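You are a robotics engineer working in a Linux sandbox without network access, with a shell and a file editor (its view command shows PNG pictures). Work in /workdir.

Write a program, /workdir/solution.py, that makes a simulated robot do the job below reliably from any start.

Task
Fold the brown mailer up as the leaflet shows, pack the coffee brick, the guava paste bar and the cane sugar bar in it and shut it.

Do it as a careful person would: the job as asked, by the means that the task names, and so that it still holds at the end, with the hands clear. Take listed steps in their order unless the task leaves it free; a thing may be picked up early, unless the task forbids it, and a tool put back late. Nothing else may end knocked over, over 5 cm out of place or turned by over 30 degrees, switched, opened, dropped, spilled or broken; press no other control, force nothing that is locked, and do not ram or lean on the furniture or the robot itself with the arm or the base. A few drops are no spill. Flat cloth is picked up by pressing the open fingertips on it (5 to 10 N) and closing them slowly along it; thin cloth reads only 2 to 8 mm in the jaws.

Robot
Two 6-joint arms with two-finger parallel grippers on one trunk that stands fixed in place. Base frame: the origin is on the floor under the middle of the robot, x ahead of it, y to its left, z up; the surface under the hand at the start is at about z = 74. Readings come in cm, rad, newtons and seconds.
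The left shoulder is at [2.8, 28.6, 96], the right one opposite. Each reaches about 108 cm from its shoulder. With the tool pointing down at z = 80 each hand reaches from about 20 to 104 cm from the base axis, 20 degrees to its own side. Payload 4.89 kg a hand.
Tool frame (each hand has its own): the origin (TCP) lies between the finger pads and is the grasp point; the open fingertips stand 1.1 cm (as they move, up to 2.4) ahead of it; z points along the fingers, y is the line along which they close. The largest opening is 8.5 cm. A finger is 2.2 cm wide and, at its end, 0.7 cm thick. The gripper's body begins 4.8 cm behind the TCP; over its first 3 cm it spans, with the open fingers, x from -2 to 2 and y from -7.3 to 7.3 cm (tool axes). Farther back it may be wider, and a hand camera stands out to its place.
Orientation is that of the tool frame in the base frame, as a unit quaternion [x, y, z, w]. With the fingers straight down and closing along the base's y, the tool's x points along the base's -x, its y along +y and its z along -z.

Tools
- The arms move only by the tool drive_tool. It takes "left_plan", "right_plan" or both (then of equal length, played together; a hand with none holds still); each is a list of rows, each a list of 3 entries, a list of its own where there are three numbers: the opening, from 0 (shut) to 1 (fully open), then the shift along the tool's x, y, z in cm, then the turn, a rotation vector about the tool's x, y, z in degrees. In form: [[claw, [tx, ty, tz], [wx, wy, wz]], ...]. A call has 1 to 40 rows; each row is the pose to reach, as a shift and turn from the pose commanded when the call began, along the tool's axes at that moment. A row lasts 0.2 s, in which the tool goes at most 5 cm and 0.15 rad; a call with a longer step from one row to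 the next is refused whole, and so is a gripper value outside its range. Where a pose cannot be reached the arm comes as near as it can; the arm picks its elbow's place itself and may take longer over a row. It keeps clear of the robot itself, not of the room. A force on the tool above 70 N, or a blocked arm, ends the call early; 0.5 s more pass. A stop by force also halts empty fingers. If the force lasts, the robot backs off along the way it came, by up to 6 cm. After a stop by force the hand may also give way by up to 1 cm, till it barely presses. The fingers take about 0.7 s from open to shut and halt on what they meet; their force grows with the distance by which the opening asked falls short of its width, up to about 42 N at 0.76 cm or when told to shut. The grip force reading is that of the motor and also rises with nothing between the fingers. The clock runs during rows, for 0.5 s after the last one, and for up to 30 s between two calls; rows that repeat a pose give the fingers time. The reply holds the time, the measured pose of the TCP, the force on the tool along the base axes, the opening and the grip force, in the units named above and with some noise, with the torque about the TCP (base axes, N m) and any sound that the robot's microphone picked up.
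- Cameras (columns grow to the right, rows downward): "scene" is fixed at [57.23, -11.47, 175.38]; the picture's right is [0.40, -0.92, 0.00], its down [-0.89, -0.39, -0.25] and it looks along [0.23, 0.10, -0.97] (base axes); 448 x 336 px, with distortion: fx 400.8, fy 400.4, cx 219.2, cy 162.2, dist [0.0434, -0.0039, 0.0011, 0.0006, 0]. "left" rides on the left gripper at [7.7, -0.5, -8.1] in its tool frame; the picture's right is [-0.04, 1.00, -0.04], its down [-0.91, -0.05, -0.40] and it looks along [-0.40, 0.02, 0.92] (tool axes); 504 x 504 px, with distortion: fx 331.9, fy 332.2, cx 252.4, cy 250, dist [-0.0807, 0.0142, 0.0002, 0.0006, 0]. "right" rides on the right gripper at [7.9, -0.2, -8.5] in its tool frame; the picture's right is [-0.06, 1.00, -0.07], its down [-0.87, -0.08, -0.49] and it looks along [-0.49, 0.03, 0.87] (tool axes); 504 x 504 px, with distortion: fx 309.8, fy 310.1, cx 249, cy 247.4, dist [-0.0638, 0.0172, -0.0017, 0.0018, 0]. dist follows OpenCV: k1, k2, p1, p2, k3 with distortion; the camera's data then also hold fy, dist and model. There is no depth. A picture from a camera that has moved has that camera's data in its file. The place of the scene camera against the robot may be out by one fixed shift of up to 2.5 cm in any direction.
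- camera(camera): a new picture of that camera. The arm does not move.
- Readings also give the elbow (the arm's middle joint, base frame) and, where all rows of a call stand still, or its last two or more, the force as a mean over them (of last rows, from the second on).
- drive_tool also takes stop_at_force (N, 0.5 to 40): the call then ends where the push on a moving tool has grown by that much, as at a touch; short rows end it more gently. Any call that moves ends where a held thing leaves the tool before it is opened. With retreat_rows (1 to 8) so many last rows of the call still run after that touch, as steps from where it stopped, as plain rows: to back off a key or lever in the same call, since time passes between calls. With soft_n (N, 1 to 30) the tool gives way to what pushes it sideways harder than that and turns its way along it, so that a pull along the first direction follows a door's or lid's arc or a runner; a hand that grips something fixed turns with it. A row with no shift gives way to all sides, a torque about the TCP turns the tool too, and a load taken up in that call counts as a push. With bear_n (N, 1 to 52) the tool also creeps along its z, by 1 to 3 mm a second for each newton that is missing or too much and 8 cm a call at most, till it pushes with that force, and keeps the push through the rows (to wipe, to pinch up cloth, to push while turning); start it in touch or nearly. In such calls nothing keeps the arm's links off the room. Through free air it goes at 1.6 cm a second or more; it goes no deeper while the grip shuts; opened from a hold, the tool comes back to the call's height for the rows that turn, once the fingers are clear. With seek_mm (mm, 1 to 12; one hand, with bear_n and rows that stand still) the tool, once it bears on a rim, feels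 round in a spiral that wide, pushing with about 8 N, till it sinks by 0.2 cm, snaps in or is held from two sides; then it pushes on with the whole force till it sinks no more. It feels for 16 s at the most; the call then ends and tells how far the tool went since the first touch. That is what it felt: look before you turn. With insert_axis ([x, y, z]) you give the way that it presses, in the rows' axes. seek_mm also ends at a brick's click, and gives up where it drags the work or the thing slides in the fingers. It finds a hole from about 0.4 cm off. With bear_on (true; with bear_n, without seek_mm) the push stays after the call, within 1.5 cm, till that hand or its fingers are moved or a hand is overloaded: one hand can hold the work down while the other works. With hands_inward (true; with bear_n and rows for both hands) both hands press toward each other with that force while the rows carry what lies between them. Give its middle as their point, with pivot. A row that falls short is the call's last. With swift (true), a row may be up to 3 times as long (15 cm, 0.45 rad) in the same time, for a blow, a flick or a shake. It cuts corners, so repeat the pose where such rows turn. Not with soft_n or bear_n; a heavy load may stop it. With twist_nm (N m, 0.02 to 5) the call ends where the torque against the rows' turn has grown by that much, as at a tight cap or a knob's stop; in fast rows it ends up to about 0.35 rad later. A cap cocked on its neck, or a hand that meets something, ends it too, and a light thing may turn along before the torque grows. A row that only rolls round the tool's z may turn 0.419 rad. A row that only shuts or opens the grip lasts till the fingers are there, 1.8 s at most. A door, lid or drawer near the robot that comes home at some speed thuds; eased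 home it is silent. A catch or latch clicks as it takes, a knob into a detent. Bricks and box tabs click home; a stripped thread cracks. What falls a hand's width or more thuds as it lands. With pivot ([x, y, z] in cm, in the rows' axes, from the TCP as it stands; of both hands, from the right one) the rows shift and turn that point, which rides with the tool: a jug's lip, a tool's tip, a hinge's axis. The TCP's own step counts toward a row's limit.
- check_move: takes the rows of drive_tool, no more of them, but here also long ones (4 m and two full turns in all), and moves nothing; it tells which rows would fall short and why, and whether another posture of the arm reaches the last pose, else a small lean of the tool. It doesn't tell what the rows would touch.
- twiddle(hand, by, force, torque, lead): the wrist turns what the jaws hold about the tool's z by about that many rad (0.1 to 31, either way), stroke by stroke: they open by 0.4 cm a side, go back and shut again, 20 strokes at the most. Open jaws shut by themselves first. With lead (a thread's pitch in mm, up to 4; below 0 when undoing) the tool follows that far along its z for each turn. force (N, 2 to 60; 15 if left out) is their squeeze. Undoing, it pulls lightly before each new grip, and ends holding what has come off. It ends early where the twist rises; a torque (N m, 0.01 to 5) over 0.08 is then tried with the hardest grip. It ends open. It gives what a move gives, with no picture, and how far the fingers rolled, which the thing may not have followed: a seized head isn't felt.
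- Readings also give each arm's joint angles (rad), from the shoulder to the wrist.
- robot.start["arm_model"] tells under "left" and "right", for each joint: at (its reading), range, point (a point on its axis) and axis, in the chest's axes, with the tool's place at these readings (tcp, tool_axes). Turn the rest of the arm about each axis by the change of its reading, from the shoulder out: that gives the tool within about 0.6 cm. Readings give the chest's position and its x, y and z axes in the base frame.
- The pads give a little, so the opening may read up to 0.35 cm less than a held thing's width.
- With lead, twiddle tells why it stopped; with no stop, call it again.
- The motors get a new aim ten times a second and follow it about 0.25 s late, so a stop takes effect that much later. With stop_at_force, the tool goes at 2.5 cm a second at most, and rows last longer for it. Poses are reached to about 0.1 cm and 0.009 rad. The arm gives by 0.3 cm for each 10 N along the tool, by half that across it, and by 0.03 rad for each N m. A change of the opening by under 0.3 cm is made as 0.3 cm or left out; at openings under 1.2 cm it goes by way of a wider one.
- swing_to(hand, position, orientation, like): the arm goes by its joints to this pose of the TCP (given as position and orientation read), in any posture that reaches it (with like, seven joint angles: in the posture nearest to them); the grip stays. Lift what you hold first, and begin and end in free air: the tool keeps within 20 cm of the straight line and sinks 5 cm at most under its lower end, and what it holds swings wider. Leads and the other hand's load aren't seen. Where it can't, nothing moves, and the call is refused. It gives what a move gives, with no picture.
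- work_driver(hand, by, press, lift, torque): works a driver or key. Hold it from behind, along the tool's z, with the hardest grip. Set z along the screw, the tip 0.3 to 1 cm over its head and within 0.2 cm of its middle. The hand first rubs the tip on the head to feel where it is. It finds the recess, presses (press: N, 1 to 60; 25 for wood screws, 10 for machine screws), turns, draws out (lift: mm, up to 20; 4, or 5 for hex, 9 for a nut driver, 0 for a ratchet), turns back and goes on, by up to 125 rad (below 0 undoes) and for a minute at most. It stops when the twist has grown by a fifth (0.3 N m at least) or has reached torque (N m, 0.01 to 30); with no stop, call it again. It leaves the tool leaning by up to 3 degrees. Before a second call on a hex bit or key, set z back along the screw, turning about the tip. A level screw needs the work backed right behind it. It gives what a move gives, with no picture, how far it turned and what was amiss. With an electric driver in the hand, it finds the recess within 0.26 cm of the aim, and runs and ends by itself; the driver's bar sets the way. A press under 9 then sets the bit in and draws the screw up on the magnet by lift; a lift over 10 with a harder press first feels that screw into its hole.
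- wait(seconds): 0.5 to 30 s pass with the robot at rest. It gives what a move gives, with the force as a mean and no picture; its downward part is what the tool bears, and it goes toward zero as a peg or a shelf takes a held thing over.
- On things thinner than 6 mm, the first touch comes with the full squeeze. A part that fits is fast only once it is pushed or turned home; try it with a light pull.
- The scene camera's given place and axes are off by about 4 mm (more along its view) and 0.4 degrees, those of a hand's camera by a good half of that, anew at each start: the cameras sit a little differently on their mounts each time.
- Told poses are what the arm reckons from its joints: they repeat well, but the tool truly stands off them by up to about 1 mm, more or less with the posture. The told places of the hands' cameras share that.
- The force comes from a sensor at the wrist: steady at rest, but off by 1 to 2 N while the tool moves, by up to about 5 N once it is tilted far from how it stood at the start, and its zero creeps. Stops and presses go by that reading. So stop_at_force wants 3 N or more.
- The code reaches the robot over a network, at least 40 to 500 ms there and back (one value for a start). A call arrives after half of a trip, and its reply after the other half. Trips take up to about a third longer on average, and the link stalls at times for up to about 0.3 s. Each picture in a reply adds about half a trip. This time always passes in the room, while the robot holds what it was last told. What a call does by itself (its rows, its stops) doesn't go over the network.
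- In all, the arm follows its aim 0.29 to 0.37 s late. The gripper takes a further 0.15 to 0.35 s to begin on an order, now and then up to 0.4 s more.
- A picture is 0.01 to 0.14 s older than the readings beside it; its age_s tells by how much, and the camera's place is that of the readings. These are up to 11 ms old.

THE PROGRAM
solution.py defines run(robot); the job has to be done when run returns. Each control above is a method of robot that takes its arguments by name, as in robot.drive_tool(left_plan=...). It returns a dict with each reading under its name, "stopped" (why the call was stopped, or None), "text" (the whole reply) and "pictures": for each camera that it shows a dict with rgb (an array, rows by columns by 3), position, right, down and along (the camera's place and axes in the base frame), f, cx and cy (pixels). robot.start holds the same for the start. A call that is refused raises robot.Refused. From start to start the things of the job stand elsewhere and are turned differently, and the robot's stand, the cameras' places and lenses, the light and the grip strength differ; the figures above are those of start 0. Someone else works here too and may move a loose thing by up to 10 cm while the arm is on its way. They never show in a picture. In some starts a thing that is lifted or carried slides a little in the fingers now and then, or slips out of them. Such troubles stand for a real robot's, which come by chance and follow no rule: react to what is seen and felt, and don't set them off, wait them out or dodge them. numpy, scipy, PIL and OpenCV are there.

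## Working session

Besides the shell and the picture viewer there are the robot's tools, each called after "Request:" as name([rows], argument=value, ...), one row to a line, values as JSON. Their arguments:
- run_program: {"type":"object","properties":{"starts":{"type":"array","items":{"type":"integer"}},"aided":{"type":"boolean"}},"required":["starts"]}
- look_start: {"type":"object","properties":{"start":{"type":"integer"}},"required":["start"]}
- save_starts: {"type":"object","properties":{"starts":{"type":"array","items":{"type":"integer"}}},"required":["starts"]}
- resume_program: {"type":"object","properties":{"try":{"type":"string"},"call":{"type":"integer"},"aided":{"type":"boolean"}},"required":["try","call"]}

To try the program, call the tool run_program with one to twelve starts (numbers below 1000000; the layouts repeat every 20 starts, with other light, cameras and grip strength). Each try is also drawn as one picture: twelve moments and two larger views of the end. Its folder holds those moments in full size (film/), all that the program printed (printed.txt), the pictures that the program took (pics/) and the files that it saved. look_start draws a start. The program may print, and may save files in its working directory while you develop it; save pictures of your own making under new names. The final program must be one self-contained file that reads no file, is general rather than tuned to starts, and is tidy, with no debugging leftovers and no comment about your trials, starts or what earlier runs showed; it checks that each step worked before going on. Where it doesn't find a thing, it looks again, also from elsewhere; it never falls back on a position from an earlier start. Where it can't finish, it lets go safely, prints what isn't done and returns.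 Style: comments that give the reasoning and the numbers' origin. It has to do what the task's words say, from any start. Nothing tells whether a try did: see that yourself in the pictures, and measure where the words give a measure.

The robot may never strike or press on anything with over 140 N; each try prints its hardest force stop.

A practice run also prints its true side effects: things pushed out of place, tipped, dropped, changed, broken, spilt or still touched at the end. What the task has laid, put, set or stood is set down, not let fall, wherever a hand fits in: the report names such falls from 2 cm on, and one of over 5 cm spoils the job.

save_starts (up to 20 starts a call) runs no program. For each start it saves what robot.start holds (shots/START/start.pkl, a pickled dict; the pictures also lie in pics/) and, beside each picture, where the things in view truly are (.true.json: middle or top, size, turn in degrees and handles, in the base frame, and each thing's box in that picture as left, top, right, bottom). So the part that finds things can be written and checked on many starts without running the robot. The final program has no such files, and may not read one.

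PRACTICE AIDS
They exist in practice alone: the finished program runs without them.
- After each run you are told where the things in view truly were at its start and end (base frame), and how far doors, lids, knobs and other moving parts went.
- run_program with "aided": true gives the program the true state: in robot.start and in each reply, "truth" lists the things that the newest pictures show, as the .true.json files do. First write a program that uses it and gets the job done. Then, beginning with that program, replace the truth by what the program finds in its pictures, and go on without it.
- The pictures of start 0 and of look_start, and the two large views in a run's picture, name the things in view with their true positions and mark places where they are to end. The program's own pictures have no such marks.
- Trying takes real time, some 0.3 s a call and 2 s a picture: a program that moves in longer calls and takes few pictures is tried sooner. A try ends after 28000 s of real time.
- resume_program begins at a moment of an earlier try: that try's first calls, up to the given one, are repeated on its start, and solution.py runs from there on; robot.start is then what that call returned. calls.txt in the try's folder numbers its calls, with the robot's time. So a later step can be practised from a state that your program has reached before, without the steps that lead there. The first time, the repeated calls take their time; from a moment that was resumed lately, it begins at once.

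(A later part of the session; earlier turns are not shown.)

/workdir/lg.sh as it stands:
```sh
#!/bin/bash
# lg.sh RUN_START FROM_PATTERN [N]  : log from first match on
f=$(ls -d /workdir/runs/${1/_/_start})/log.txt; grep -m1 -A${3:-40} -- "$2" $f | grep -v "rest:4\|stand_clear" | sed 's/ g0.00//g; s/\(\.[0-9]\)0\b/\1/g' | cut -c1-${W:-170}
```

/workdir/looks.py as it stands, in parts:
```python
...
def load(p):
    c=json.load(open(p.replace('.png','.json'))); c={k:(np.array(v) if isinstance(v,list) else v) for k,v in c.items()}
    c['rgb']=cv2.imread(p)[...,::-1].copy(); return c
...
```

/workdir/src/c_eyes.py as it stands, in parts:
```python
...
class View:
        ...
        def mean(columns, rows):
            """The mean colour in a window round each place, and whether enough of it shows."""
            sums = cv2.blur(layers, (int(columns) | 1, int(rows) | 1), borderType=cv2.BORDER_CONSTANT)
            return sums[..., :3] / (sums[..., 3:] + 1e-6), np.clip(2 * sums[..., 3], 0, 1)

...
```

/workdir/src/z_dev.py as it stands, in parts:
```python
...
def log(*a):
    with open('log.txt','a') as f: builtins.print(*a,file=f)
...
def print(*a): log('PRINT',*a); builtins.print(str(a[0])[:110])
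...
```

```bash
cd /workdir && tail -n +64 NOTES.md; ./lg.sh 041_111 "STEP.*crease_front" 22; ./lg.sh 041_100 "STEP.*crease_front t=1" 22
```

```text
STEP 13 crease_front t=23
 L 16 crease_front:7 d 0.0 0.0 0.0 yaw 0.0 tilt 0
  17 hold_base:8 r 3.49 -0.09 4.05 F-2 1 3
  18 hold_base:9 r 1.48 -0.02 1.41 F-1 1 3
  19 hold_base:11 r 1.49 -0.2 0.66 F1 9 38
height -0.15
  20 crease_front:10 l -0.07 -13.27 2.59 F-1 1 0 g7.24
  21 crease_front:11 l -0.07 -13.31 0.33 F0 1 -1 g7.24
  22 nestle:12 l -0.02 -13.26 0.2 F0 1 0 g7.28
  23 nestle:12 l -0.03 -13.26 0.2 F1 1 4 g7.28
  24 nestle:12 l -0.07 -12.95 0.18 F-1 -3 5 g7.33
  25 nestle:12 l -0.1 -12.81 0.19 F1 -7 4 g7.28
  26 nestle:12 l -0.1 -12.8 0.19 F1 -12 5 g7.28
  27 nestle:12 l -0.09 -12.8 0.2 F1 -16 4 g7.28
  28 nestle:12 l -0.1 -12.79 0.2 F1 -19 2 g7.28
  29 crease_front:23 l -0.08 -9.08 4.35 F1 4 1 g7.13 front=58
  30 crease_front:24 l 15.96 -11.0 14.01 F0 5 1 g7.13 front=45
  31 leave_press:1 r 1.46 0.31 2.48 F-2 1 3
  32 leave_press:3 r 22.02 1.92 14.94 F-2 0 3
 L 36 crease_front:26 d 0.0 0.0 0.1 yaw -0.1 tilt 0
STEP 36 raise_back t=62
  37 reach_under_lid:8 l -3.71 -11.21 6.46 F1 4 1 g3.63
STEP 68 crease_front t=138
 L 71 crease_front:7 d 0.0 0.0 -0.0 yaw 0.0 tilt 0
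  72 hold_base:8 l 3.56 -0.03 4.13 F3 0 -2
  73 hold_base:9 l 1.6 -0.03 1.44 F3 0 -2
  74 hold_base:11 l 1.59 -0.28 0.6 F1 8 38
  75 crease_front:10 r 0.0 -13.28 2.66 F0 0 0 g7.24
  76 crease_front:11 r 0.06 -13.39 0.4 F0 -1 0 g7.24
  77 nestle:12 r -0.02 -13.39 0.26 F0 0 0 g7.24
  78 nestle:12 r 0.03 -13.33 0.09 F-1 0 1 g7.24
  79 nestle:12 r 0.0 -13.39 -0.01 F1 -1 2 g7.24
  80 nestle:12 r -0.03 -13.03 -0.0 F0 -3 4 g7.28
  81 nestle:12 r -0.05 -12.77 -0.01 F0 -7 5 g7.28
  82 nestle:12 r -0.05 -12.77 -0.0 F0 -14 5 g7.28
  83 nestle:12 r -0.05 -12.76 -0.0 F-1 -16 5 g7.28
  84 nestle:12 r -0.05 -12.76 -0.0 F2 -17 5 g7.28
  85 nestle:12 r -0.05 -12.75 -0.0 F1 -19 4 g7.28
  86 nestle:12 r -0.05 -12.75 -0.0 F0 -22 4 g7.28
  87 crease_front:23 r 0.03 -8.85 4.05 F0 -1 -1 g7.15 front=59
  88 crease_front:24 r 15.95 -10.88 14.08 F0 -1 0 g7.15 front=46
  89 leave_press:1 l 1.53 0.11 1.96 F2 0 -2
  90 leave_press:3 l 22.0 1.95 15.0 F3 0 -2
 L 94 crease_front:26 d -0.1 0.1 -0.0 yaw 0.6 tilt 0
```

```bash
cd /workdir && cat src/c_eyes.py
```

```text
# ---------------------------------------------------------------------------- the eyes

# Pictures are compared in log colour, so that exposure and colour cast drop out of
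# differences: brightness, red against green, and yellow against blue. The hues count
# more, since upright card is as dark as the table and differs from it only in hue.
OPPONENTS = np.array([[1 / 3, 1 / 3, 1 / 3], [1.4, -1.4, 0], [0.5, 0.5, -1]], np.float32)
FAINT = 0.02    # a step in log colour per pixel that stands just above the wood's grain
CHANCE = 0.3    # a model edge that fits worse than this speaks against the model
# How far the told place (cm) and axes (degrees) of each camera may be out.
MOUNT_ERROR = {'scene': (1.5, 1.5, 1.5, 0.4, 0.4, 0.4), 'left': (0.2, 0.2, 0.25, 0.25, 0.25, 0.25),
               'right': (0.2, 0.2, 0.25, 0.25, 0.25, 0.25)}


def pieces(first, last):
    """A straight edge cut into pieces of up to 2 cm, each given by its two ends."""
    ends = np.linspace(first, last, int(np.linalg.norm(np.subtract(last, first)) / 2) + 2)
    return list(zip(ends, ends[1:]))


class Panel:
    """What a camera can see of one panel, in the flat blank's coordinates."""

    def __init__(self, name):
        _, point, axis, outline = PANELS[name]
        hinges = [(point, axis)] + [panel[1:3] for panel in PANELS.values() if panel[0] == name]
        cuts, planes = [], [(0, 0, 1, -CARD), (0, 0, -1, 0)]
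        for first, last in zip(outline, outline[1:] + outline[:1]):
            out = vec(last[1] - first[1], first[0] - last[0])
            planes.append(vec(*out, 0, -out @ first) / np.linalg.norm(out))
            on = [np.allclose((vec(first, last) - at) @ way[::-1], 0) for at, way in hinges]
            if on[0]:   # outside and inside of the fold; a square inner corner stands off
                self.crease = np.array([piece for z in (0, CARD * 1.25)
                                        for piece in pieces((*first, z), (*last, z))])
            elif not any(on):
                cuts += [piece for z in (0, CARD) for piece in pieces((*first, z), (*last, z))]
        self.cuts, self.planes = np.reshape(cuts, (-1, 2, 3)), np.array(planes)
        self.sides = np.sign(self.cuts[:, 0, 2:] - CARD / 2)


SEEN = {name: Panel(name) for name in PANELS}


class Shape:
    """Edge pieces, the outward normal of the face each belongs to, and the convex solids."""

    def __init__(self, state, edges, normals, solids):
        turn, origin = rz(state['yaw']), vec(state['x'], state['y'], state['z'])
        self.edges, self.normals = edges @ turn.T + origin, normals @ turn.T
        self.middles = self.edges.mean(axis=1)
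        self.firsts = np.cumsum([0] + [len(planes) for planes in solids[:-1]])
        self.planes = moved_planes(np.vstack(solids), turn, origin)

    def weights(self, eye):
        """How well each piece shows from the eye.

        A piece is hidden if the ray to it enters a solid before it leaves it again.
        The edge of a face that is turned away shows only when seen nearly edge-on.
        """
        rays = eye - self.middles
        rays /= np.linalg.norm(rays, axis=1, keepdims=True)
        heights = self.middles @ self.planes[:, :3].T + self.planes[:, 3] + 0.04
        slopes = rays @ self.planes[:, :3].T + 1e-9
        crossings = -heights / slopes
        enters = np.maximum.reduceat(np.where(slopes < 0, crossings, 0), self.firsts, axis=1)
        leaves = np.minimum.reduceat(np.where(slopes > 0, crossings, 30), self.firsts, axis=1)
        facing = np.minimum((rays * self.normals).sum(axis=1), 0)
        return (enters > leaves).all(axis=1) * (1 - facing ** 2) ** 2 * self.normals.any(axis=1)


def moved_planes(planes, turn, shift):
    normals = planes[:, :3] @ turn.T
    return np.column_stack([normals, planes[:, 3] - normals @ shift])


def mailer_shape(state):
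    placed, edges, normals, solids = frames(state), [], [], []
    for name, (parent, point, axis, _) in PANELS.items():
        panel, (turn, shift) = SEEN[name], placed[name]
        edges.append(panel.cuts @ turn.T + shift)
        normals.append(panel.sides * turn[:, 2])
        solids.append(moved_planes(panel.planes, turn, shift))
        if parent:  # a crease shows only once it is bent; no normal means no edge
            half, pivot = turn @ rot(vec(*axis, 0) * -state[name] / 2), vec(*point, CARD / 2)
            edges.append((panel.crease - pivot) @ half.T + turn @ pivot + shift)
            normals.append(np.full((len(panel.crease), 3), 1e-3 * (abs(state[name]) > 25)))
    return Shape(state, np.vstack(edges), np.vstack(normals), solids)


def box_edges():
    """The edges of a unit box that stands on its origin, the long ones in more pieces."""
    corners = [vec(x, y, z) for x in (-0.5, 0.5) for y in (-0.5, 0.5) for z in (0, 1)]
    stretch = vec(13, 9, 3)
    return np.array([piece for first in corners for last in corners if sorted(last - first) == [0, 0, 1]
                     for piece in pieces(first * stretch, last * stretch)]) / stretch


BOX_EDGES = box_edges()


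def gift_shape(state):
    size, slope = Gift(state).size, ry(state['slope'])
    planes = np.column_stack([np.vstack([np.eye(3), -np.eye(3)]),
                              -np.tile(size, 2) * (0.5, 0.5, 1, 0.5, 0.5, 0)])
    return Shape(state, BOX_EDGES * size @ slope.T, np.full((len(BOX_EDGES), 3), 1e-3),
                 [moved_planes(planes, slope, np.zeros(3))])


def robot_balls(reading, models, camera):
    """Balls (centre, radius) that cover both arms and grippers."""
    balls = []
    for name in SHOULDER:
        model, joints = models[name], []
        turn, shift = np.array(reading['chest axes']).T, vec(*reading['chest position'])
        for axis, point, angle in zip(model['axis'], model['point'],
                                      np.subtract(reading[name + '_joint angles'], model['at'])):
            joints.append(turn @ point + shift)
            turn = turn @ rot(np.degrees(angle) * vec(*axis))
            shift = joints[-1] - turn @ point
        tcp = vec(*reading[name + '_position'])
        axes = Rotation.from_quat(reading[name + '_orientation']).as_matrix()
        gap = min(reading[name + '_finger_gap'], OPEN)
        y, z = gap / 2, ahead(gap)
        parts = [((0, 0, -10), (0, 0, -24), 4.3)] + [((8, 0, -9.5), (6, 0, -11), 2.8)] * (name != camera)
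        for side in (1, -1):
            parts += [((0, side * (y + 0.4), z - 0.6), (0, side * (y + 1.1), z - 3.5), 1.3),
                      ((0, side * (y + 1.3), z - 5), (0, side * 1.3, -7.7), 2.1),
                      ((0, side * (y + 2), z - 5.3), (0, side * 5.5, -7.5), 1.5)]
        limbs = [(tcp + axes @ first, tcp + axes @ last, radius) for first, last, radius in parts]
        limbs += [(first, last, 6.5) for first, last in zip(joints[1:6], joints[2:6] + [limbs[0][1]])]
        for first, last, radius in limbs:
            count = int(1.5 * np.linalg.norm(last - first) / radius) + 2
            balls += [(centre, radius) for centre in np.linspace(first, last, count)]
    return balls


class View:
    """One picture, freed of distortion, with the robot's own parts masked."""

    def __init__(self, name, picture, balls, mounts):
        self.name = name
        self.lens = np.array([[picture['f'], 0, picture['cx']],
                              [0, picture.get('fy', picture['f']), picture['cy']], [0, 0, 1]])
        self.place = vec(*picture['position'])
        self.axes = vec(picture['right'], picture['down'], picture['along'])
        self.size = picture['rgb'].shape[1::-1]
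        maps = cv2.initUndistortRectifyMap(self.lens, vec(*picture.get('dist', [0] * 5)), None,
                                           self.lens, self.size, cv2.CV_32FC1)
        rgb = cv2.remap(np.float32(picture['rgb']), *maps, cv2.INTER_LINEAR,
                        borderMode=cv2.BORDER_REPLICATE)
        self.colour = np.log(cv2.GaussianBlur(rgb, (0, 0), 0.6) + 12) @ OPPONENTS.T
        self.robot_depth = np.full(self.colour.shape[:2], 1e3, np.float32)
        centres, radii = map(np.array, zip(*balls))
        pixels, depths = self.project(centres, mounts)
        for ball in np.argsort(-depths):
            if depths[ball] > radii[ball]:
                cv2.circle(self.robot_depth, pixels[ball].astype(int).tolist(),
                           int(picture['f'] * radii[ball] / depths[ball]), depths[ball], -1)

    def toned(self, gift):
        """This view in the gift's colour alone, with the lettering (0.8 cm high) closed over."""
        colour, toned = np.float32(GIFTS[gift.name][1]), copy.copy(self)
        size = int(0.8 * self.lens[0, 0] / np.linalg.norm(gift.foot - self.place)) | 1
        toned.colour = cv2.morphologyEx(self.colour @ colour / np.linalg.norm(colour), cv2.MORPH_CLOSE,
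                                        cv2.getStructuringElement(cv2.MORPH_ELLIPSE, (size, size)))
        return toned

    def camera(self, state):
        """The camera's place and projection matrix, with its mount's error taken out."""
        error = vec(*(state[self.name, part] for part in range(6)))
        return self.place + error[:3] @ self.axes, self.lens @ rot(error[3:]) @ self.axes

    def project(self, points, state):
        place, matrix = self.camera(state)
        image = (points - place) @ matrix.T
        return image[..., :2] / np.maximum(image[..., 2:], 0.1), image[..., 2]

    def shows(self, points, state):
        """True for points that are in the picture and not behind the robot."""
        pixels, depths = self.project(points, state)
        inside = np.clip(pixels, 4, np.subtract(self.size, 5))
        columns, rows = np.moveaxis(inside.astype(int), -1, 0)
        return (inside == pixels).all(axis=-1) & (depths > 4) & (depths < self.robot_depth[rows, columns])

    def visible(self, shape, state):
        """The pieces that show: their numbers and weights, their ends in pixels, pixels per cm."""
        ends, depths = self.project(shape.edges, state)
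        lengths = np.linalg.norm(ends[:, 1] - ends[:, 0], axis=1)
        weights = (shape.weights(self.place) * self.shows(shape.edges, state).all(axis=1)
                   * np.minimum(lengths / 10, 1))
        chosen = np.flatnonzero(weights > 0.15)
        return chosen, weights[chosen], ends[chosen], self.lens[0, 0] / depths[chosen].mean(axis=1)

    def match(self, shape, state, slack):
        """Look for the shape's edges within about slack cm of where they should be.

        Gives the pieces' numbers and weights, their normals in the picture, how well each
        was found (0 to 1), how far off it was, and the slack, the last two in pixels.
        """
        chosen, weights, ends, scales = self.visible(shape, state)
        if not len(chosen):
            return None
        along = ends[:, 1] - ends[:, 0]
        normals = along[:, ::-1] * (1, -1) / np.linalg.norm(along, axis=1, keepdims=True)
        slacks = np.clip(slack * scales, 0.7, 6)
        reach = int(2.5 * slacks.max()) + 3
        offsets = np.arange(-reach, reach + 1)
        grid = (ends[:, None, None, 0] + np.linspace(0.08, 0.92, 8)[:, None, None] * along[:, None, None]
                + offsets[:, None] * normals[:, None, None])
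        strips = cv2.remap(self.colour, np.float32(grid).reshape(len(chosen), -1, 2), None,
                           cv2.INTER_LINEAR, borderMode=cv2.BORDER_REPLICATE)
        strips = strips.reshape(*grid.shape[:3], -1)
        steps = (strips[:, :, 2:] - strips[:, :, :-2]) / 2
        # A true edge makes the same step all along the piece; grain and print do not.
        strength = np.linalg.norm(steps.mean(axis=1), axis=-1)
        scatter = steps.var(axis=1).sum(axis=-1)[:, 1:-1]
        before, peak, after = strength[:, :-2], strength[:, 1:-1], strength[:, 2:]
        places = offsets[2:-2] + np.clip((after - before) / (4 * peak - 2 * before - 2 * after + 1e-9), -1, 1)
        fits = ((peak > before) * (peak >= after) * peak / (peak + FAINT)
                * peak ** 2 / (peak ** 2 + scatter / 2 + FAINT ** 2 / 4)
                * np.exp(-(places / slacks[:, None]) ** 2 / 2))
        best = np.arange(len(chosen)), fits.argmax(axis=1)
        return chosen, weights, normals, fits[best], places[best], slacks

    def lines(self, slack):
        """For twelve directions, maps of where an edge runs that way within slack pixels."""
        right, down = (cv2.Sobel(self.colour, -1, *order, scale=1 / 8) for order in ((1, 0), (0, 1)))
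        xx, xy, yy = (cv2.GaussianBlur(cv2.transform(product, np.ones((1, 3))), (0, 0), 1.2)
                      for product in (right * right, right * down, down * down))
        ridge = np.sqrt((xx + yy) / (cv2.dilate(xx + yy, np.ones((5, 5))) + 1e-9))
        disc = cv2.getStructuringElement(cv2.MORPH_ELLIPSE, (2 * int(slack) + 1,) * 2)
        maps = []
        for angle in range(0, 180, 15):
            cos, sin = float(cosd(angle)), float(sind(angle))
            along = xx * cos ** 2 + xy * (2 * cos * sin) + yy * sin ** 2
            across = xx + yy - along
            maps.append(cv2.dilate(ridge * across / (across + 6 * along + FAINT ** 2), disc))
        return np.array(maps) - CHANCE


def score(views, build, state, slack):
    """Evidence for a state, and the share of its visible edges that the pictures bear out."""
    shape, found, shown = build(state), 0, 0
    for match in filter(None, (view.match(shape, state, slack) for view in views)):
        found, shown = found + match[1] @ match[3], shown + match[1].sum()
    return found - CHANCE * shown, found / (shown + 3)


def fit(views, build, state, spreads, slacks):
    """Adjust the entries of state named in spreads till the edges lie on the pictures'.

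    This is Gauss-Newton with a shrinking slack. Each entry is tied to its first value
    by its spread, which settles what the pictures leave open.
    """
    state, keys = dict(state), list(spreads)
    spread, moved = vec(*spreads.values()), np.zeros(len(keys))
    for slack in slacks:
        shape = build(state)
        nudges = [{**state, key: state[key] + 0.01 * spreads[key]} for key in keys]
        middles = [(shape if isinstance(key, tuple) else build(nudge)).middles
                   for key, nudge in zip(keys, nudges)]
        matrix, pull = np.eye(len(keys)), -moved
        for view in views:
            match = view.match(shape, state, slack)
            if match:
                chosen, weights, normals, fits, offsets, scatter = match
                here = view.project(shape.middles[chosen], state)[0]
                slopes = 100 * np.array([((view.project(points[chosen], nudge)[0] - here) * normals).sum(axis=1)
                                         for points, nudge in zip(middles, nudges)])
                trusted = slopes * weights * fits / scatter ** 2
                matrix, pull = matrix + trusted @ slopes.T, pull + trusted @ offsets
        step = np.linalg.solve(matrix, pull)
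        moved = moved + step
        state.update({key: state[key] + change for key, change in zip(keys, step * spread)})
    return state


def scan(views, build, state, reach, turn, step, count):
    """The best few places of a shape on a grid within reach cm and turn degrees."""
    xs, ys = np.meshgrid(sweep(-reach, reach, step), sweep(-reach, reach, step))
    shifts = np.column_stack([xs.ravel(), ys.ravel(), np.zeros(xs.size)])
    yaws = state['yaw'] + sweep(-turn, turn, 4 * step)
    origin = vec(state['x'], state['y'], state['z'])
    maps = [view.lines(0.7 * step * view.lens[0, 0] / np.linalg.norm(view.place - origin))
            for view in views]
    totals = np.zeros((len(yaws), len(shifts)), np.float32)
    for total, yaw in zip(totals, yaws):
        shape = build({**state, 'yaw': yaw})
        for view, lines in zip(views, maps):
            place, matrix = view.camera(state)
            chosen = (shape.weights(place) > 0.5) & (view.project(shape.middles, state)[1] > 4)
            right, down = np.diff(view.project(shape.edges[chosen], state)[0], axis=1)[:, 0].T
            ways = np.round(np.degrees(np.arctan2(down, right)) / 15).astype(int) % 12
            image = (np.float32(matrix @ (shape.middles[chosen] - place).T)[:, :, None]
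                     + np.float32(matrix @ shifts.T)[:, None])
            columns, rows = np.int32(image[:2] / np.maximum(image[2], 1) + 0.5)
            inside = (columns >= 0) & (columns < view.size[0]) & (rows >= 0) & (rows < view.size[1])
            pixel = inside * (rows * view.size[0] + columns)
            inside &= image[2] < view.robot_depth.ravel()[pixel]
            total += (inside * lines.reshape(12, -1)[ways[:, None], pixel]).sum(axis=0)
    found = []
    for _ in range(count):
        row, column = np.unravel_index(totals.argmax(), totals.shape)
        x, y, _ = origin + shifts[column]
        found.append({**state, 'x': x, 'y': y, 'yaw': yaws[row]})
        near = np.linalg.norm(shifts - shifts[column], axis=1) < 2.5 * step
        totals[max(row - 3, 0):row + 4, near] = -np.inf
    return found


def patches(view, state, reach, card):
    """Oblongs within reach cm that have the gift's size and, unlike all four sides, its colour.

    Gives the best few, each as its likeness (0 to 1) and the gift's state.
    """
    gift, step = Gift(state), max(0.2, reach / 110)
    colour, (length, width) = vec(*GIFTS[gift.name][1]), gift.size[:2] / step
    strength, band = np.linalg.norm(colour), int(1.2 / step) | 1
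    line = np.arange(-reach - 6, reach + 6, step)
    grid = np.stack([*np.meshgrid(line, line), np.zeros((len(line),) * 2)], axis=-1)
    found = []
    for yaw in gift.yaw + np.arange(-90, 90, 10):
        feet = grid @ rz(yaw).T + gift.foot
        tops = feet + gift.size[2] * UP
        shown = np.float32(view.shows(tops, state))[..., None]
        colours = cv2.remap(view.colour, np.float32(view.project(tops, state)[0]), None, cv2.INTER_LINEAR)
        layers = np.dstack([colours * shown, shown])

        def mean(columns, rows):
            """The mean colour in a window round each place, and whether enough of it shows."""
            sums = cv2.blur(layers, (int(columns) | 1, int(rows) | 1), borderType=cv2.BORDER_CONSTANT)
            return sums[..., :3] / (sums[..., 3:] + 1e-6), np.clip(2 * sums[..., 3], 0, 1)

        inside, likeness = mean(0.95 * length, 0.95 * width)
        # Glare pales a hue by some 30 percent; a deeper one is just as good.
        hues = inside[..., 1:] - card
        hues /= np.clip(hues @ colour[1:] / (colour[1:] @ colour[1:]), 1, 1.5)[..., None]
        likeness *= np.exp(-((hues - colour[1:]) ** 2).sum(axis=-1) / (0.06 + 0.22 * strength) ** 2 / 2)
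        for axis, extent, (beside, seen) in ((1, length, mean(band, width)), (0, width, mean(length, band))):
            for side in (1, -1):
                offset = side * round((extent + band) / 2 + 0.2 / step)
                contrast = np.maximum((inside - np.roll(beside, offset, axis)) @ colour / strength, 0) ** 2
                # A side that is hidden still counts a little.
                likeness *= np.sqrt(0.1 + 0.9 * np.roll(seen, offset, axis) * contrast / (contrast + 0.03))
        for _ in range(2):
            best = np.unravel_index(likeness.argmax(), likeness.shape)
            found.append((likeness[best], {**state, 'x': feet[best][0], 'y': feet[best][1], 'yaw': yaw}))
            cv2.circle(likeness, (int(best[1]), int(best[0])), int(length), 0, -1)
    return sorted(found, key=lambda patch: -patch[0])[:6]


def best_fit(views, starts, spreads, slacks):
    """The state of the mailer that fits best, of those reached from several starts."""
    return max((fit(views, mailer_shape, start, spreads, slacks) for start in starts),
               key=lambda state: score(views, mailer_shape, state, slacks[-1])[0])


class Eyes:
    """Finds the gifts, and keeps the mailer's place and folds up to date."""

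    def __init__(self, robot, arms, mailer):
        self.robot, self.arms, self.mailer = robot, arms, mailer
        self.models = robot.start['arm_model']
        self.mounts = {(name, part): 0.0 for name in MOUNT_ERROR for part in range(6)}
        self.card = {}

    def view(self, name):
        picture = self.robot.camera(camera=name)['pictures'][name]
        return View(name, picture, robot_balls(self.arms.reading, self.models, name), self.mounts)

    def state(self):
        x, y, z = self.mailer.origin
        return {'x': x, 'y': y, 'z': z, 'yaw': self.mailer.yaw, **self.mailer.folds, **self.mounts}

    def adopt(self, views, state, slack, least, folds=()):
        """Take over a state if the views bear out at least that share of its edges."""
        if score(views, mailer_shape, state, slack)[1] < least:
            return False
        self.mailer.origin = vec(state['x'], state['y'], state['z'])
        self.mailer.yaw = wrap(state['yaw'])
        self.mailer.folds.update({name: state[name] for name in folds})
        return True

    def find_mailer(self, views):
        """Search the table for the mailer, turned any way. True if it was found."""
        starts = scan(views, mailer_shape, self.state(), 36, 180, 1.0, 5)
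        # Before the calibration the distance to the table, and so the scale, is unsure.
        spreads = {'x': 2, 'y': 2, 'yaw': 4, **{(view.name, 2): 2 for view in views if not self.card}}
        return self.adopt(views, best_fit(views, starts, spreads, (1, 0.7, 0.5, 0.3, 0.25)), 0.25, 0.42)

    def calibrate(self, scene, views):
        """Fit the flat blank's place and the errors of all camera mounts to several views."""
        state = self.state()
        place = {'x': 2, 'y': 2, 'z': 1, 'yaw': 2}
        mounts = {(name, part): MOUNT_ERROR[name][part] for name, part in self.mounts}
        starts = [start for rise in (-1, 0, 1)
                  for start in scan(views, mailer_shape, {**state, 'z': state['z'] + rise}, 4, 2, 0.4, 1)]
        best = best_fit(views, starts, place, (0.6, 0.5, 0.4, 0.3))
        # What the hands and the scene camera disagree by is that camera's fixed shift.
        shift = scene.axes @ vec(*(best[key] - state[key] for key in 'xyz'))
        best.update({('scene', part): shift[part] for part in range(2)})
        best = fit([scene] + views, mailer_shape, best, {**place, **mounts},
                   (0.8, 0.5, 0.3, 0.3, 0.2, 0.2, 0.12, 0.12, 0.07, 0.07, 0.05, 0.05))
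        if not self.adopt([scene] + views, best, 0.1, 0.55):
            raise Hindered('the cameras disagree about where the blank lies')
        self.mounts = {key: best[key] for key in self.mounts}
        points = self.mailer.to_base([(x, y, CARD) for x in range(-7, 8) for y in range(-9, 21)])
        for view in [scene] + views:
            columns, rows = view.project(points[view.shows(points, best)], best)[0].astype(int).T
            self.card[view.name] = np.median(view.colour[rows, columns, 1:], axis=0)

    def look(self, expected=()):
        """Update the mailer's place, and measure the folds that have an expected angle."""
        views, expected = [self.view(name) for name in MOUNT_ERROR], dict(expected)
        state = {**self.state(), **expected}
        place = {'x': 0.5, 'y': 0.5, 'yaw': 2, 'back': 3, 'front': 3}
        state = best_fit(views, [state] + scan(views, mailer_shape, state, 2.1, 6, 0.3, 2),
                         place, (0.25, 0.18, 0.11))
        for name in (name for name in PANELS if name in expected):
            # Long panels want fine steps. An angle far from the expected one must be clear.
            angles = expected[name] + np.arange(-120, 120, 1.5 if name in ('back', 'lid') else 4)
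            angles = angles[(angles > (-60 if 'ear' in name else -3)) & (angles < 125)]
            state = max(({**state, name: angle} for angle in angles), key=lambda state: (
                score(views, mailer_shape, state, 0.15)[0]
                - min(abs(state[name] - expected[name]) / 15, 1.5)))
        spreads = {**place, 'lid': 1, 'tuck': 1, **dict.fromkeys(expected, 4)}
        state = fit(views, mailer_shape, state, spreads, (0.2, 0.14, 0.1, 0.07, 0.07))
        if not self.adopt(views, state, 0.1, CHANCE, expected):
            raise Hindered('the mailer is no longer where it was')

    def find_gift(self, views, name, centre, reach):
        """The gift as it lies on the table within reach cm of the centre, or None."""
        guess = {'gift': name, 'x': centre[0], 'y': centre[1], 'z': self.mailer.origin[2],
                 'yaw': 0, 'slope': 0, 'scale': 1, **self.mounts}
        spreads = {'x': 1, 'y': 1, 'yaw': 10, 'scale': 0.04}
        best, found = 0.16, None    # knots, shadows and the leaflet's pictures stay below this
        for view in views:
            toned = [view.toned(Gift(guess))]
            for likeness, start in patches(view, guess, reach, self.card[view.name]):
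                state = fit(toned, gift_shape, start, spreads, (0.5, 0.5, 0.4, 0.3, 0.2, 0.12, 0.08))
                quality = likeness * score(toned, gift_shape, state, 0.12)[1]
                if quality > best:
                    best, found = quality, Gift(state)
        return found

    def held_gift(self, hand, guess):
        """How a gift sits in the fingers, where it may have slid along or down, or tipped."""
        views = [self.view(hand.name).toned(guess)]
        spreads = {'x': 0.5, 'y': 0.5, 'z': 0.3, 'yaw': 1, 'slope': 8}
        ends = []
        for slide, slope in itertools.product((0, -0.7, 0.7, -1.5, 1.5), (0, -12, 12)):
            x, y, _ = guess.foot + slide * guess.axes[:, 0]
            state = fit(views, gift_shape, {**guess.state, 'x': x, 'y': y, 'slope': slope}, spreads,
                        (0.3, 0.3, 0.3, 0.2, 0.2, 0.12, 0.08, 0.05))
            ends.append((score(views, gift_shape, state, 0.08)[1], Gift(state)))
        share, gift = max(ends, key=lambda end: end[0])
        return gift if share > CHANCE else guess
```

```bash
cd /workdir && ./lg.sh 042_217 "STEP.*raise_back" 30; grep -B8 -A22 -m1 "PRINT Trouble" runs/042_start203/log.txt | cut -c1-150
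```

```text
STEP 36 raise_back t=64
  37 reach_under_lid:8 r 13.27 -12.07 13.92 F0 -2 0 g3.64 !! right hand out of reach, approached as far as the arm can: row 18 (row 18: the arm would meet the robot's bod
PRINT Trouble: a pose was out of reach.
  38 back_out:8 l 27.41 2.16 20.9 F-1 0 -1
  39 back_out:8 r 13.29 -12.06 13.92 F0 -2 0 g3.64 !! right hand out of reach, approached as far as the arm can: row 1 (row 1: the arm would meet the robot's body; 
 L 42 find_mailer:1 s0.74  err -0.01 0.1 -0.16 y-0.0  front=46
 L 46 take_stock:5 s0.68  err 0.02 0.1 -0.16 y0.1  front 46/nan back 0/nan lid -0/nan
  47 reach_under_lid:8 r 13.59 -12.07 13.85 F0 -2 0 g3.6 !! right hand out of reach, approached as far as the arm can: row 18 (row 18: the arm would meet the robot's body
PRINT Trouble: a pose was out of reach.
  48 back_out:8 l 27.36 2.09 20.89 F-1 0 -2
  49 back_out:8 r 13.6 -12.07 13.85 F-1 -2 1 g3.6 !! right hand out of reach, approached as far as the arm can: row 1 (row 1: the arm would meet the robot's body; 
 L 52 find_mailer:1 s0.74  err -0.01 0.1 -0.16 y-0.0 
 L 56 take_stock:5 s0.7  err 0.01 0.09 -0.16 y0.1  front 46/nan back 0/nan lid -0/nan
  57 reach_under_lid:8 r 14.03 -11.88 14.12 F0 -2 0 g3.6 !! right hand out of reach, approached as far as the arm can: row 18 (row 18: the arm would meet the robot's body
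PRINT Trouble: a pose was out of reach.
  58 back_out:8 l 27.37 2.13 20.92 F-1 0 -1
  59 back_out:8 r 14.03 -11.88 14.11 F0 -2 0 g3.6 !! right hand out of reach, approached as far as the arm can: row 1 (row 1: the arm would meet the robot's body; 
PRINT Not done: front and back walls, ears, side walls, packing the coffee brick, packing the guava paste bar, packing the cane sugar bar, tuck flap, first wing, second w
  205 close_in:14 l 26.26 -16.29 11.02 F0 0 0 g8.47
 G 206 close_in:15 coffee [-26.4 -16.4   1.3] tilt 0 err 0.03 -0.00 -0.34 y-0 w-0.02 sl0
  207 close_in:14 l 26.37 -16.46 3.05 F-1 1 -1 g6.15
 G 208 close_in:15 coffee [-26.4 -16.4   1.3] tilt 0 err -0.45 0.28 -0.25 y0 w0.43 sl0
  209 close_in:24 l 26.95 -16.33 2.67 F-1 0 0 g6.66
  210 carry_in:26 l 26.91 -16.38 0.66 F0 0 0 g6.66
  211 carry_in:29 l 26.96 -16.42 0.62 F-1 0 -1 g4.73
  212 carry_in:30 l 26.89 -16.39 4.07 F0 0 -1 g4.73
PRINT Trouble: the coffee brick is not between the fingers.
  213 stand_clear:9 l 27.28 -46.68 26.02 F0 0 0 g8.53 r 53.94 -25.67 26.06 F0 0 0 g8.53 !! heard: thud
  214 stand_clear:9 l 27.30 -46.64 26.04 F0 0 -1 g8.53 r 53.94 -25.67 26.06 F1 0 0 g8.53
 L 215 find_mailer:1 s0.53  err 1.04 -0.09 -0.20 y0.7 moved 1.1 -0.1 0
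  216 rest:4 l 21.74 -3.54 15.00 F-1 1 0 g0.00 r 21.98 2.09 15.00 F0 -1 -1 g0.00 M -1.0 0.1 y-1 t0
 L 219 take_stock:5 s0.61  err -0.05 0.04 -0.20 y0.2 moved -1.1 0.1 -0 front 89/90 back 90/nan lid 0/1 outer+=90 top+=94 bear+=89
  220 stand_clear:9 l 27.29 -46.71 26.04 F-1 1 0 g8.53 r 53.89 -25.64 26.02 F1 0 1 g8.53
 G 221 pack:3 coffee [-26.6 -18.6   1.3] tilt 0 err 0.28 0.14 -0.29 y-1 w0.23 sl0
  222 close_in:14 l 26.28 -18.34 11.05 F-1 -1 0 g8.53
 G 223 close_in:15 coffee [-26.6 -18.6   1.3] tilt 0 err 0.10 0.09 -0.34 y-0 w-0.02 sl0
  224 close_in:14 l 26.47 -18.46 3.11 F0 1 0 g6.19
 G 225 close_in:15 coffee [-26.6 -18.6   1.3] tilt 0 err -0.52 0.04 -0.29 y1 w0.20 sl0
  226 close_in:24 l 27.07 -18.72 2.67 F0 0 0 g6.53
  227 carry_in:26 l 27.05 -18.77 0.64 F0 0 0 g6.53
  228 carry_in:29 l 27.00 -18.74 0.66 F-1 1 0 g4.76
  229 carry_in:30 l 27.02 -18.71 4.14 F-1 0 -1 g4.76
  230 carry_in:31 l 24.93 -1.07 4.07 F0 0 -1 g4.76
 G 231 carry_in:37 coffee [-24.9  -0.6   4.7] tilt 0 err 0.61 0.04 -0.69 y1 w0.20 sl-1
 L 234 carry_in:40 s0.65  err 0.03 -0.14 -0.20 y0.1 
  235 carry_in:49 l 1.88 -1.13 9.58 F1 0 -1 g4.76
  236 carry_in:50 l 4.06 -0.75 2.23 F0 1 0 g4.76
  237 carry_in:53 l 4.03 -0.75 2.25 F1 0 0 g5.24
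  238 carry_in:54 l 19.90 -3.01 12.04 F0 1 -1 g5.24
```

```bash
cd /workdir && cat > gl.py <<'E'
import sys,re,glob
for f in sorted(glob.glob('runs/%s*/log.txt'%sys.argv[1])):
    out=[];cur=''
    for l in open(f):
        w=l.split()
        if l.startswith('STEP') and 'pack' in l: out.append('\n  '+w[3][:3])
        elif l.startswith(' G') and ('close_in' in l or 'carry_in' in l):
            m=re.search(r'err (.*)',l); out.append('|'+('H ' if 'carry_in' in l else '')+(re.sub(r' sl-?0$','',m.group(1)).replace('0.','.') if m else 'NONE'))
        elif 'carry_in' in l and re.search(r'carry_in:(29) ',l): out.append('|'+w[8])
        elif 'PRINT Trouble' in l: out.append('|TROUBLE')
    print(f[5:17],*out)
E
python gl.py 042; grep -h "out of reach" runs/042_start217/log.txt | head -1; cat runs/042_start217/calls.txt | sed -n 37,38p | cut -c1-400
```

```text
042_start201 |TROUBLE
042_start202 
  cof |.13 .01 .20 y0 w-.15 |.65 .00 .25 y2 w.10 |-1 |H .38 .08 -.18 y1 w.10 sl2 
  gua |.11 .05 .14 y1 w.01 |-.24 .05 .17 y1 w.18 |1 |H .45 .19 -.16 y1 w.18 sl3 
  can |.12 .01 .07 y-0 w.02 |.08 .03 .07 y1 w.04 |1 |H .14 .11 .02 y0 w.04
042_start203 
  cof |.03 -.00 -.34 y-0 w-.02 |-.45 .28 -.25 y0 w.43 |-1 |TROUBLE |.10 .09 -.34 y-0 w-.02 |-.52 .04 -.29 y1 w.20 |0 |H .61 .04 -.69 y1 w.20 sl-1 
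  gua |-.01 -.07 -.17 y0 w-.01 |-.34 -.16 -.13 y-1 w.19 |0 |H .76 .05 -.89 y-1 w.19 sl3 
  can |.04 .02 -.25 y0 w.02 |-.47 -.00 -.23 y1 w.15 |0 |TROUBLE |.08 -.02 -.25 y-0 w.02 |-.41 -.01 -.23 y-0 w.14 |0 |H .55 -.00 -.67 y0 w.14 sl3
042_start205 
  cof |-.02 .14 -.11 y1 w-.23 |-.06 .15 -.12 y1 w-.28 |0 |H .06 .06 -.59 y0 w-.28 sl-3 
  gua |.16 .06 -.31 y1 w-.06 |.13 .08 -.31 y1 w-.07 |0 |H .16 .09 -.47 y-0 w-.07 sl-2 
  can |-.08 .06 -.14 y0 w-.06 |-.53 .12 -.09 y4 w.16 |0 |H .57 .06 -.75 y0 w.16 sl2
042_start208 
  cof |-.03 .03 .07 y0 w-.24 |-.05 .01 .07 y0 w-.26 |0 |H -.03 -.14 -.16 y-0 w-.26 sl-1 
  gua |.01 .10 -.03 y1 w.02 |.07 .11 -.03 y1 w-.01 |0 |H .22 .08 -.26 y-1 w-.01 sl-2 
  can |-.06 -.00 .02 y0 w-.02 |-.03 .03 .02 y0 w-.03 |-1 |H .09 .05 -.17 y-1 w-.03 sl-2
042_start209 
  cof |.01 .06 .09 y-0 w-.22 |-.03 .08 .09 y-0 w-.21 |0 |H -.03 .09 .10 y-0 w-.21 sl1 
  gua |.02 -.06 .14 y-0 w-.03 |.01 -.01 .14 y-0 w-.06 |0 |H .22 .03 -.32 y-1 w-.06 sl-4 
  can |-.05 .01 .09 y0 w.06 |-.05 .03 .09 y1 w.05 |0 |H .08 .10 -.16 y0 w.05 sl-1
042_start210 
  cof |.05 .04 -.16 y-0 w-.10 |.10 -.09 -.17 y1 w-.13 |.02 .05 -.17 y0 w-.12 |.03 .01 -.16 y1 w-.10 |0 |H .15 .04 -.47 y0 w-.10 sl-3 
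  gua |.00 -.00 .01 y0 w-.20 |-.07 .00 -.00 y0 w-.24 |-1 |H .19 -.01 -.53 y0 w-.24 sl-4 
  can |.03 .00 -.13 y0 w-.02 |.05 -.01 -.14 y0 w-.05 |0 |H .10 -.01 -.10 y0 w-.05 sl1
042_start212 
  cof |.02 .05 -.18 y-0 w-.18 |-.55 .02 -.13 y-0 w.04 |0 |TROUBLE |-.00 .02 -.17 y-1 w-.15 |-.47 -.11 -.12 y-1 w.12 |0 |H .58 .04 -.56 y0 w.12 sl2 
  gua |-.04 .05 -.05 y0 w-.12 |NONE |-.01 .03 -.05 y0 w-.11 |-.04 .01 -.06 y0 w-.15 |0 |H .13 .04 -.19 y0 w-.15 
  can |.01 -.01 -.07 y0 w-.03 |.01 -.02 -.08 y0 w-.08 |0 |TROUBLE |.09 -.01 -.07 y0 w-.04 |.09 -.02 -.08 y0 w-.08 |-1 |H .01 .08 -.04 y-0 w-.08 sl2
042_start213 |TROUBLE
042_start215 
  cof |.09 -.02 -.21 y-0 w-.11 |-.00 -.08 -.23 y-1 w-.20 |0 |H -.06 .02 -.17 y-0 w-.20 sl2 
  gua |.11 .00 -.18 y-1 w-.16 |.04 .01 -.18 y-0 w-.20 |0 |H .17 .12 -.36 y-1 w-.20 sl1 
  can |.05 .09 -.27 y-0 w.03 |.06 .08 -.28 y-0 w-.03 |0 |H .03 -.02 -.31 y-0 w-.03
042_start216 
  cof |.05 .12 -.02 y-0 w-.11 |-.02 .11 -.03 y-0 w-.15 |0 |H .20 .01 -.33 y-0 w-.15 sl-4 
  gua |-.03 .06 .01 y0 w-.02 |.02 .10 .00 y0 w-.04 |0 |H .28 .10 -.32 y-0 w-.04 sl-2 
  can |-.06 .13 .09 y-0 w-.06 |-.11 .10 .08 y-0 w-.14 |0 |H -.10 .05 .17 y-0 w-.14 sl2
042_start217 |TROUBLE |TROUBLE |TROUBLE
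  37 reach_under_lid:8 r 13.27 -12.07 13.92 F0 -2 0 g3.64 !! right hand out of reach, approached as far as the arm can: row 18 (row 18: the arm would meet the robot's body
37 69.7 s drive_tool
38 71.5 s drive_tool
```

```bash
cd /workdir && for s in 203 212; do grep -B5 -A1 "PRINT Trouble" runs/042_start$s/log.txt | cut -c1-130 | grep -v "^ G" ; done | tail -22;  grep -B3 -A4 "NONE" runs/042_start212/log.txt | cut -c1-130; grep -h "carry_in:29" runs/042*/log.txt | awk '{printf "%s ", $NF}'; python - <<'E'
import json,glob
import numpy as np
S={}
for f in glob.glob('shots/*/pics/*scene*.true.json'):
    for t in json.load(open(f)) if isinstance(json.load(open(f)),list) else json.load(open(f)).get('things',[]):
        if t['name'] in('coffee brick','guava paste bar','cane sugar bar'): S.setdefault(t['name'],[]).append(t['size'])
for k,v in S.items(): v=np.array(v); print(k,len(v),v.min(0),v.mean(0).round(2),v.max(0),np.corrcoef(v.T).round(2)[0])
E
```

```text
  265 carry_in:26 r 30.18 14.51 0.71 F1 0 1 g5.30
  266 carry_in:29 r 30.22 14.46 0.76 F0 0 0 g3.84
  267 carry_in:30 r 30.23 14.45 3.97 F0 0 0 g3.84
  268 carry_in:31 r 24.95 -1.08 3.99 F0 0 1 g3.47 !! LEFT
  269 carry_in:31 r 25.01 -1.01 4.02 F0 0 0 g3.47
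PRINT Trouble: the cane sugar bar is not between the fingers.
  270 stand_clear:9 l 27.33 -46.56 25.98 F0 1 0 g8.47 r 53.85 -25.33 25.98 F0 0 0 g8.53
  212 carry_in:26 r 23.09 -13.42 0.64 F0 1 0 g6.67
  213 carry_in:29 r 23.13 -13.47 0.61 F0 1 0 g4.95
  214 carry_in:30 r 23.10 -13.46 4.02 F0 1 0 g4.95
  215 carry_in:31 r 24.96 -2.69 3.95 F0 0 0 g4.55 !! LEFT
  216 carry_in:31 r 24.99 -1.01 3.92 F-1 1 0 g4.55
PRINT Trouble: the coffee brick is not between the fingers.
  217 stand_clear:9 l 54.60 -1.47 26.02 F0 1 -1 g8.53 r 20.05 -39.87 25.98 F0 1 0 g8.53
--
  276 carry_in:26 l 44.40 11.64 0.83 F0 0 0 g5.55
  277 carry_in:29 l 44.44 11.65 0.83 F0 0 0 g4.12
  278 carry_in:30 l 44.43 11.62 4.09 F0 0 -1 g4.12
  279 carry_in:31 l 27.64 0.80 3.97 F0 0 0 g3.55 !! LEFT
  280 carry_in:31 l 25.04 -1.04 3.99 F0 1 -1 g3.55
PRINT Trouble: the cane sugar bar is not between the fingers.
  281 stand_clear:9 l 54.47 -1.68 26.01 F0 0 0 g8.53 r 20.41 -39.86 26.00 F0 1 0 g8.53
  245 close_in:14 r 25.59 13.09 10.93 F0 1 0 g8.53
 G 246 close_in:15 guava  [25.6 13.1  0.9] tilt 0 err -0.04 0.05 -0.05 y0 w-0.12 sl0
  247 close_in:14 r 25.61 13.11 2.94 F0 1 0 g5.67
 G 248 close_in:15 guava  [19.7 20.8  0.9] tilt 0 NONE
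  249 stand_clear:9 l 33.96 3.73 26.00 F0 0 0 g8.53 r 12.34 -20.05 25.98 F0 1 0 g8.53
 G 251 pack:3 guava  [19.7 20.8  0.9] tilt 0 err -0.03 0.08 -0.07 y-0 w-0.20 sl0
  252 close_in:14 r 19.60 20.81 10.94 F0 1 0 g8.53
 G 253 close_in:15 guava  [19.7 20.8  0.9] tilt 0 err -0.01 0.03 -0.05 y0 w-0.11 sl0
g4.99 g3.65 g3.81 g4.73 g4.76 g3.71 g3.84 g3.84 g5.44 g3.89 g3.82 g5.41 g3.77 g4.08 g5.39 g3.97 g3.83 g5.12 g3.92 g3.92 g4.95 g4.95 g4.15 g4.12 g4.12 g5.28 g4.04 g4.04 g5.13 g3.77 g4.32 coffee brick 34 [7.5 4.7 1.9] [8.15 5.09 2.03] [8.7 5.4 2.2] [1.   0.99 0.26]
guava paste bar 34 [6.5 3.7 1.6] [7.18 4.11 1.69] [7.6 4.3 1.8] [1.   0.99 0.34]
cane sugar bar 34 [6.1 3.8 1.6] [6.53 4.   1.74] [7.  4.3 1.8] [1.   0.98 0.32]
```

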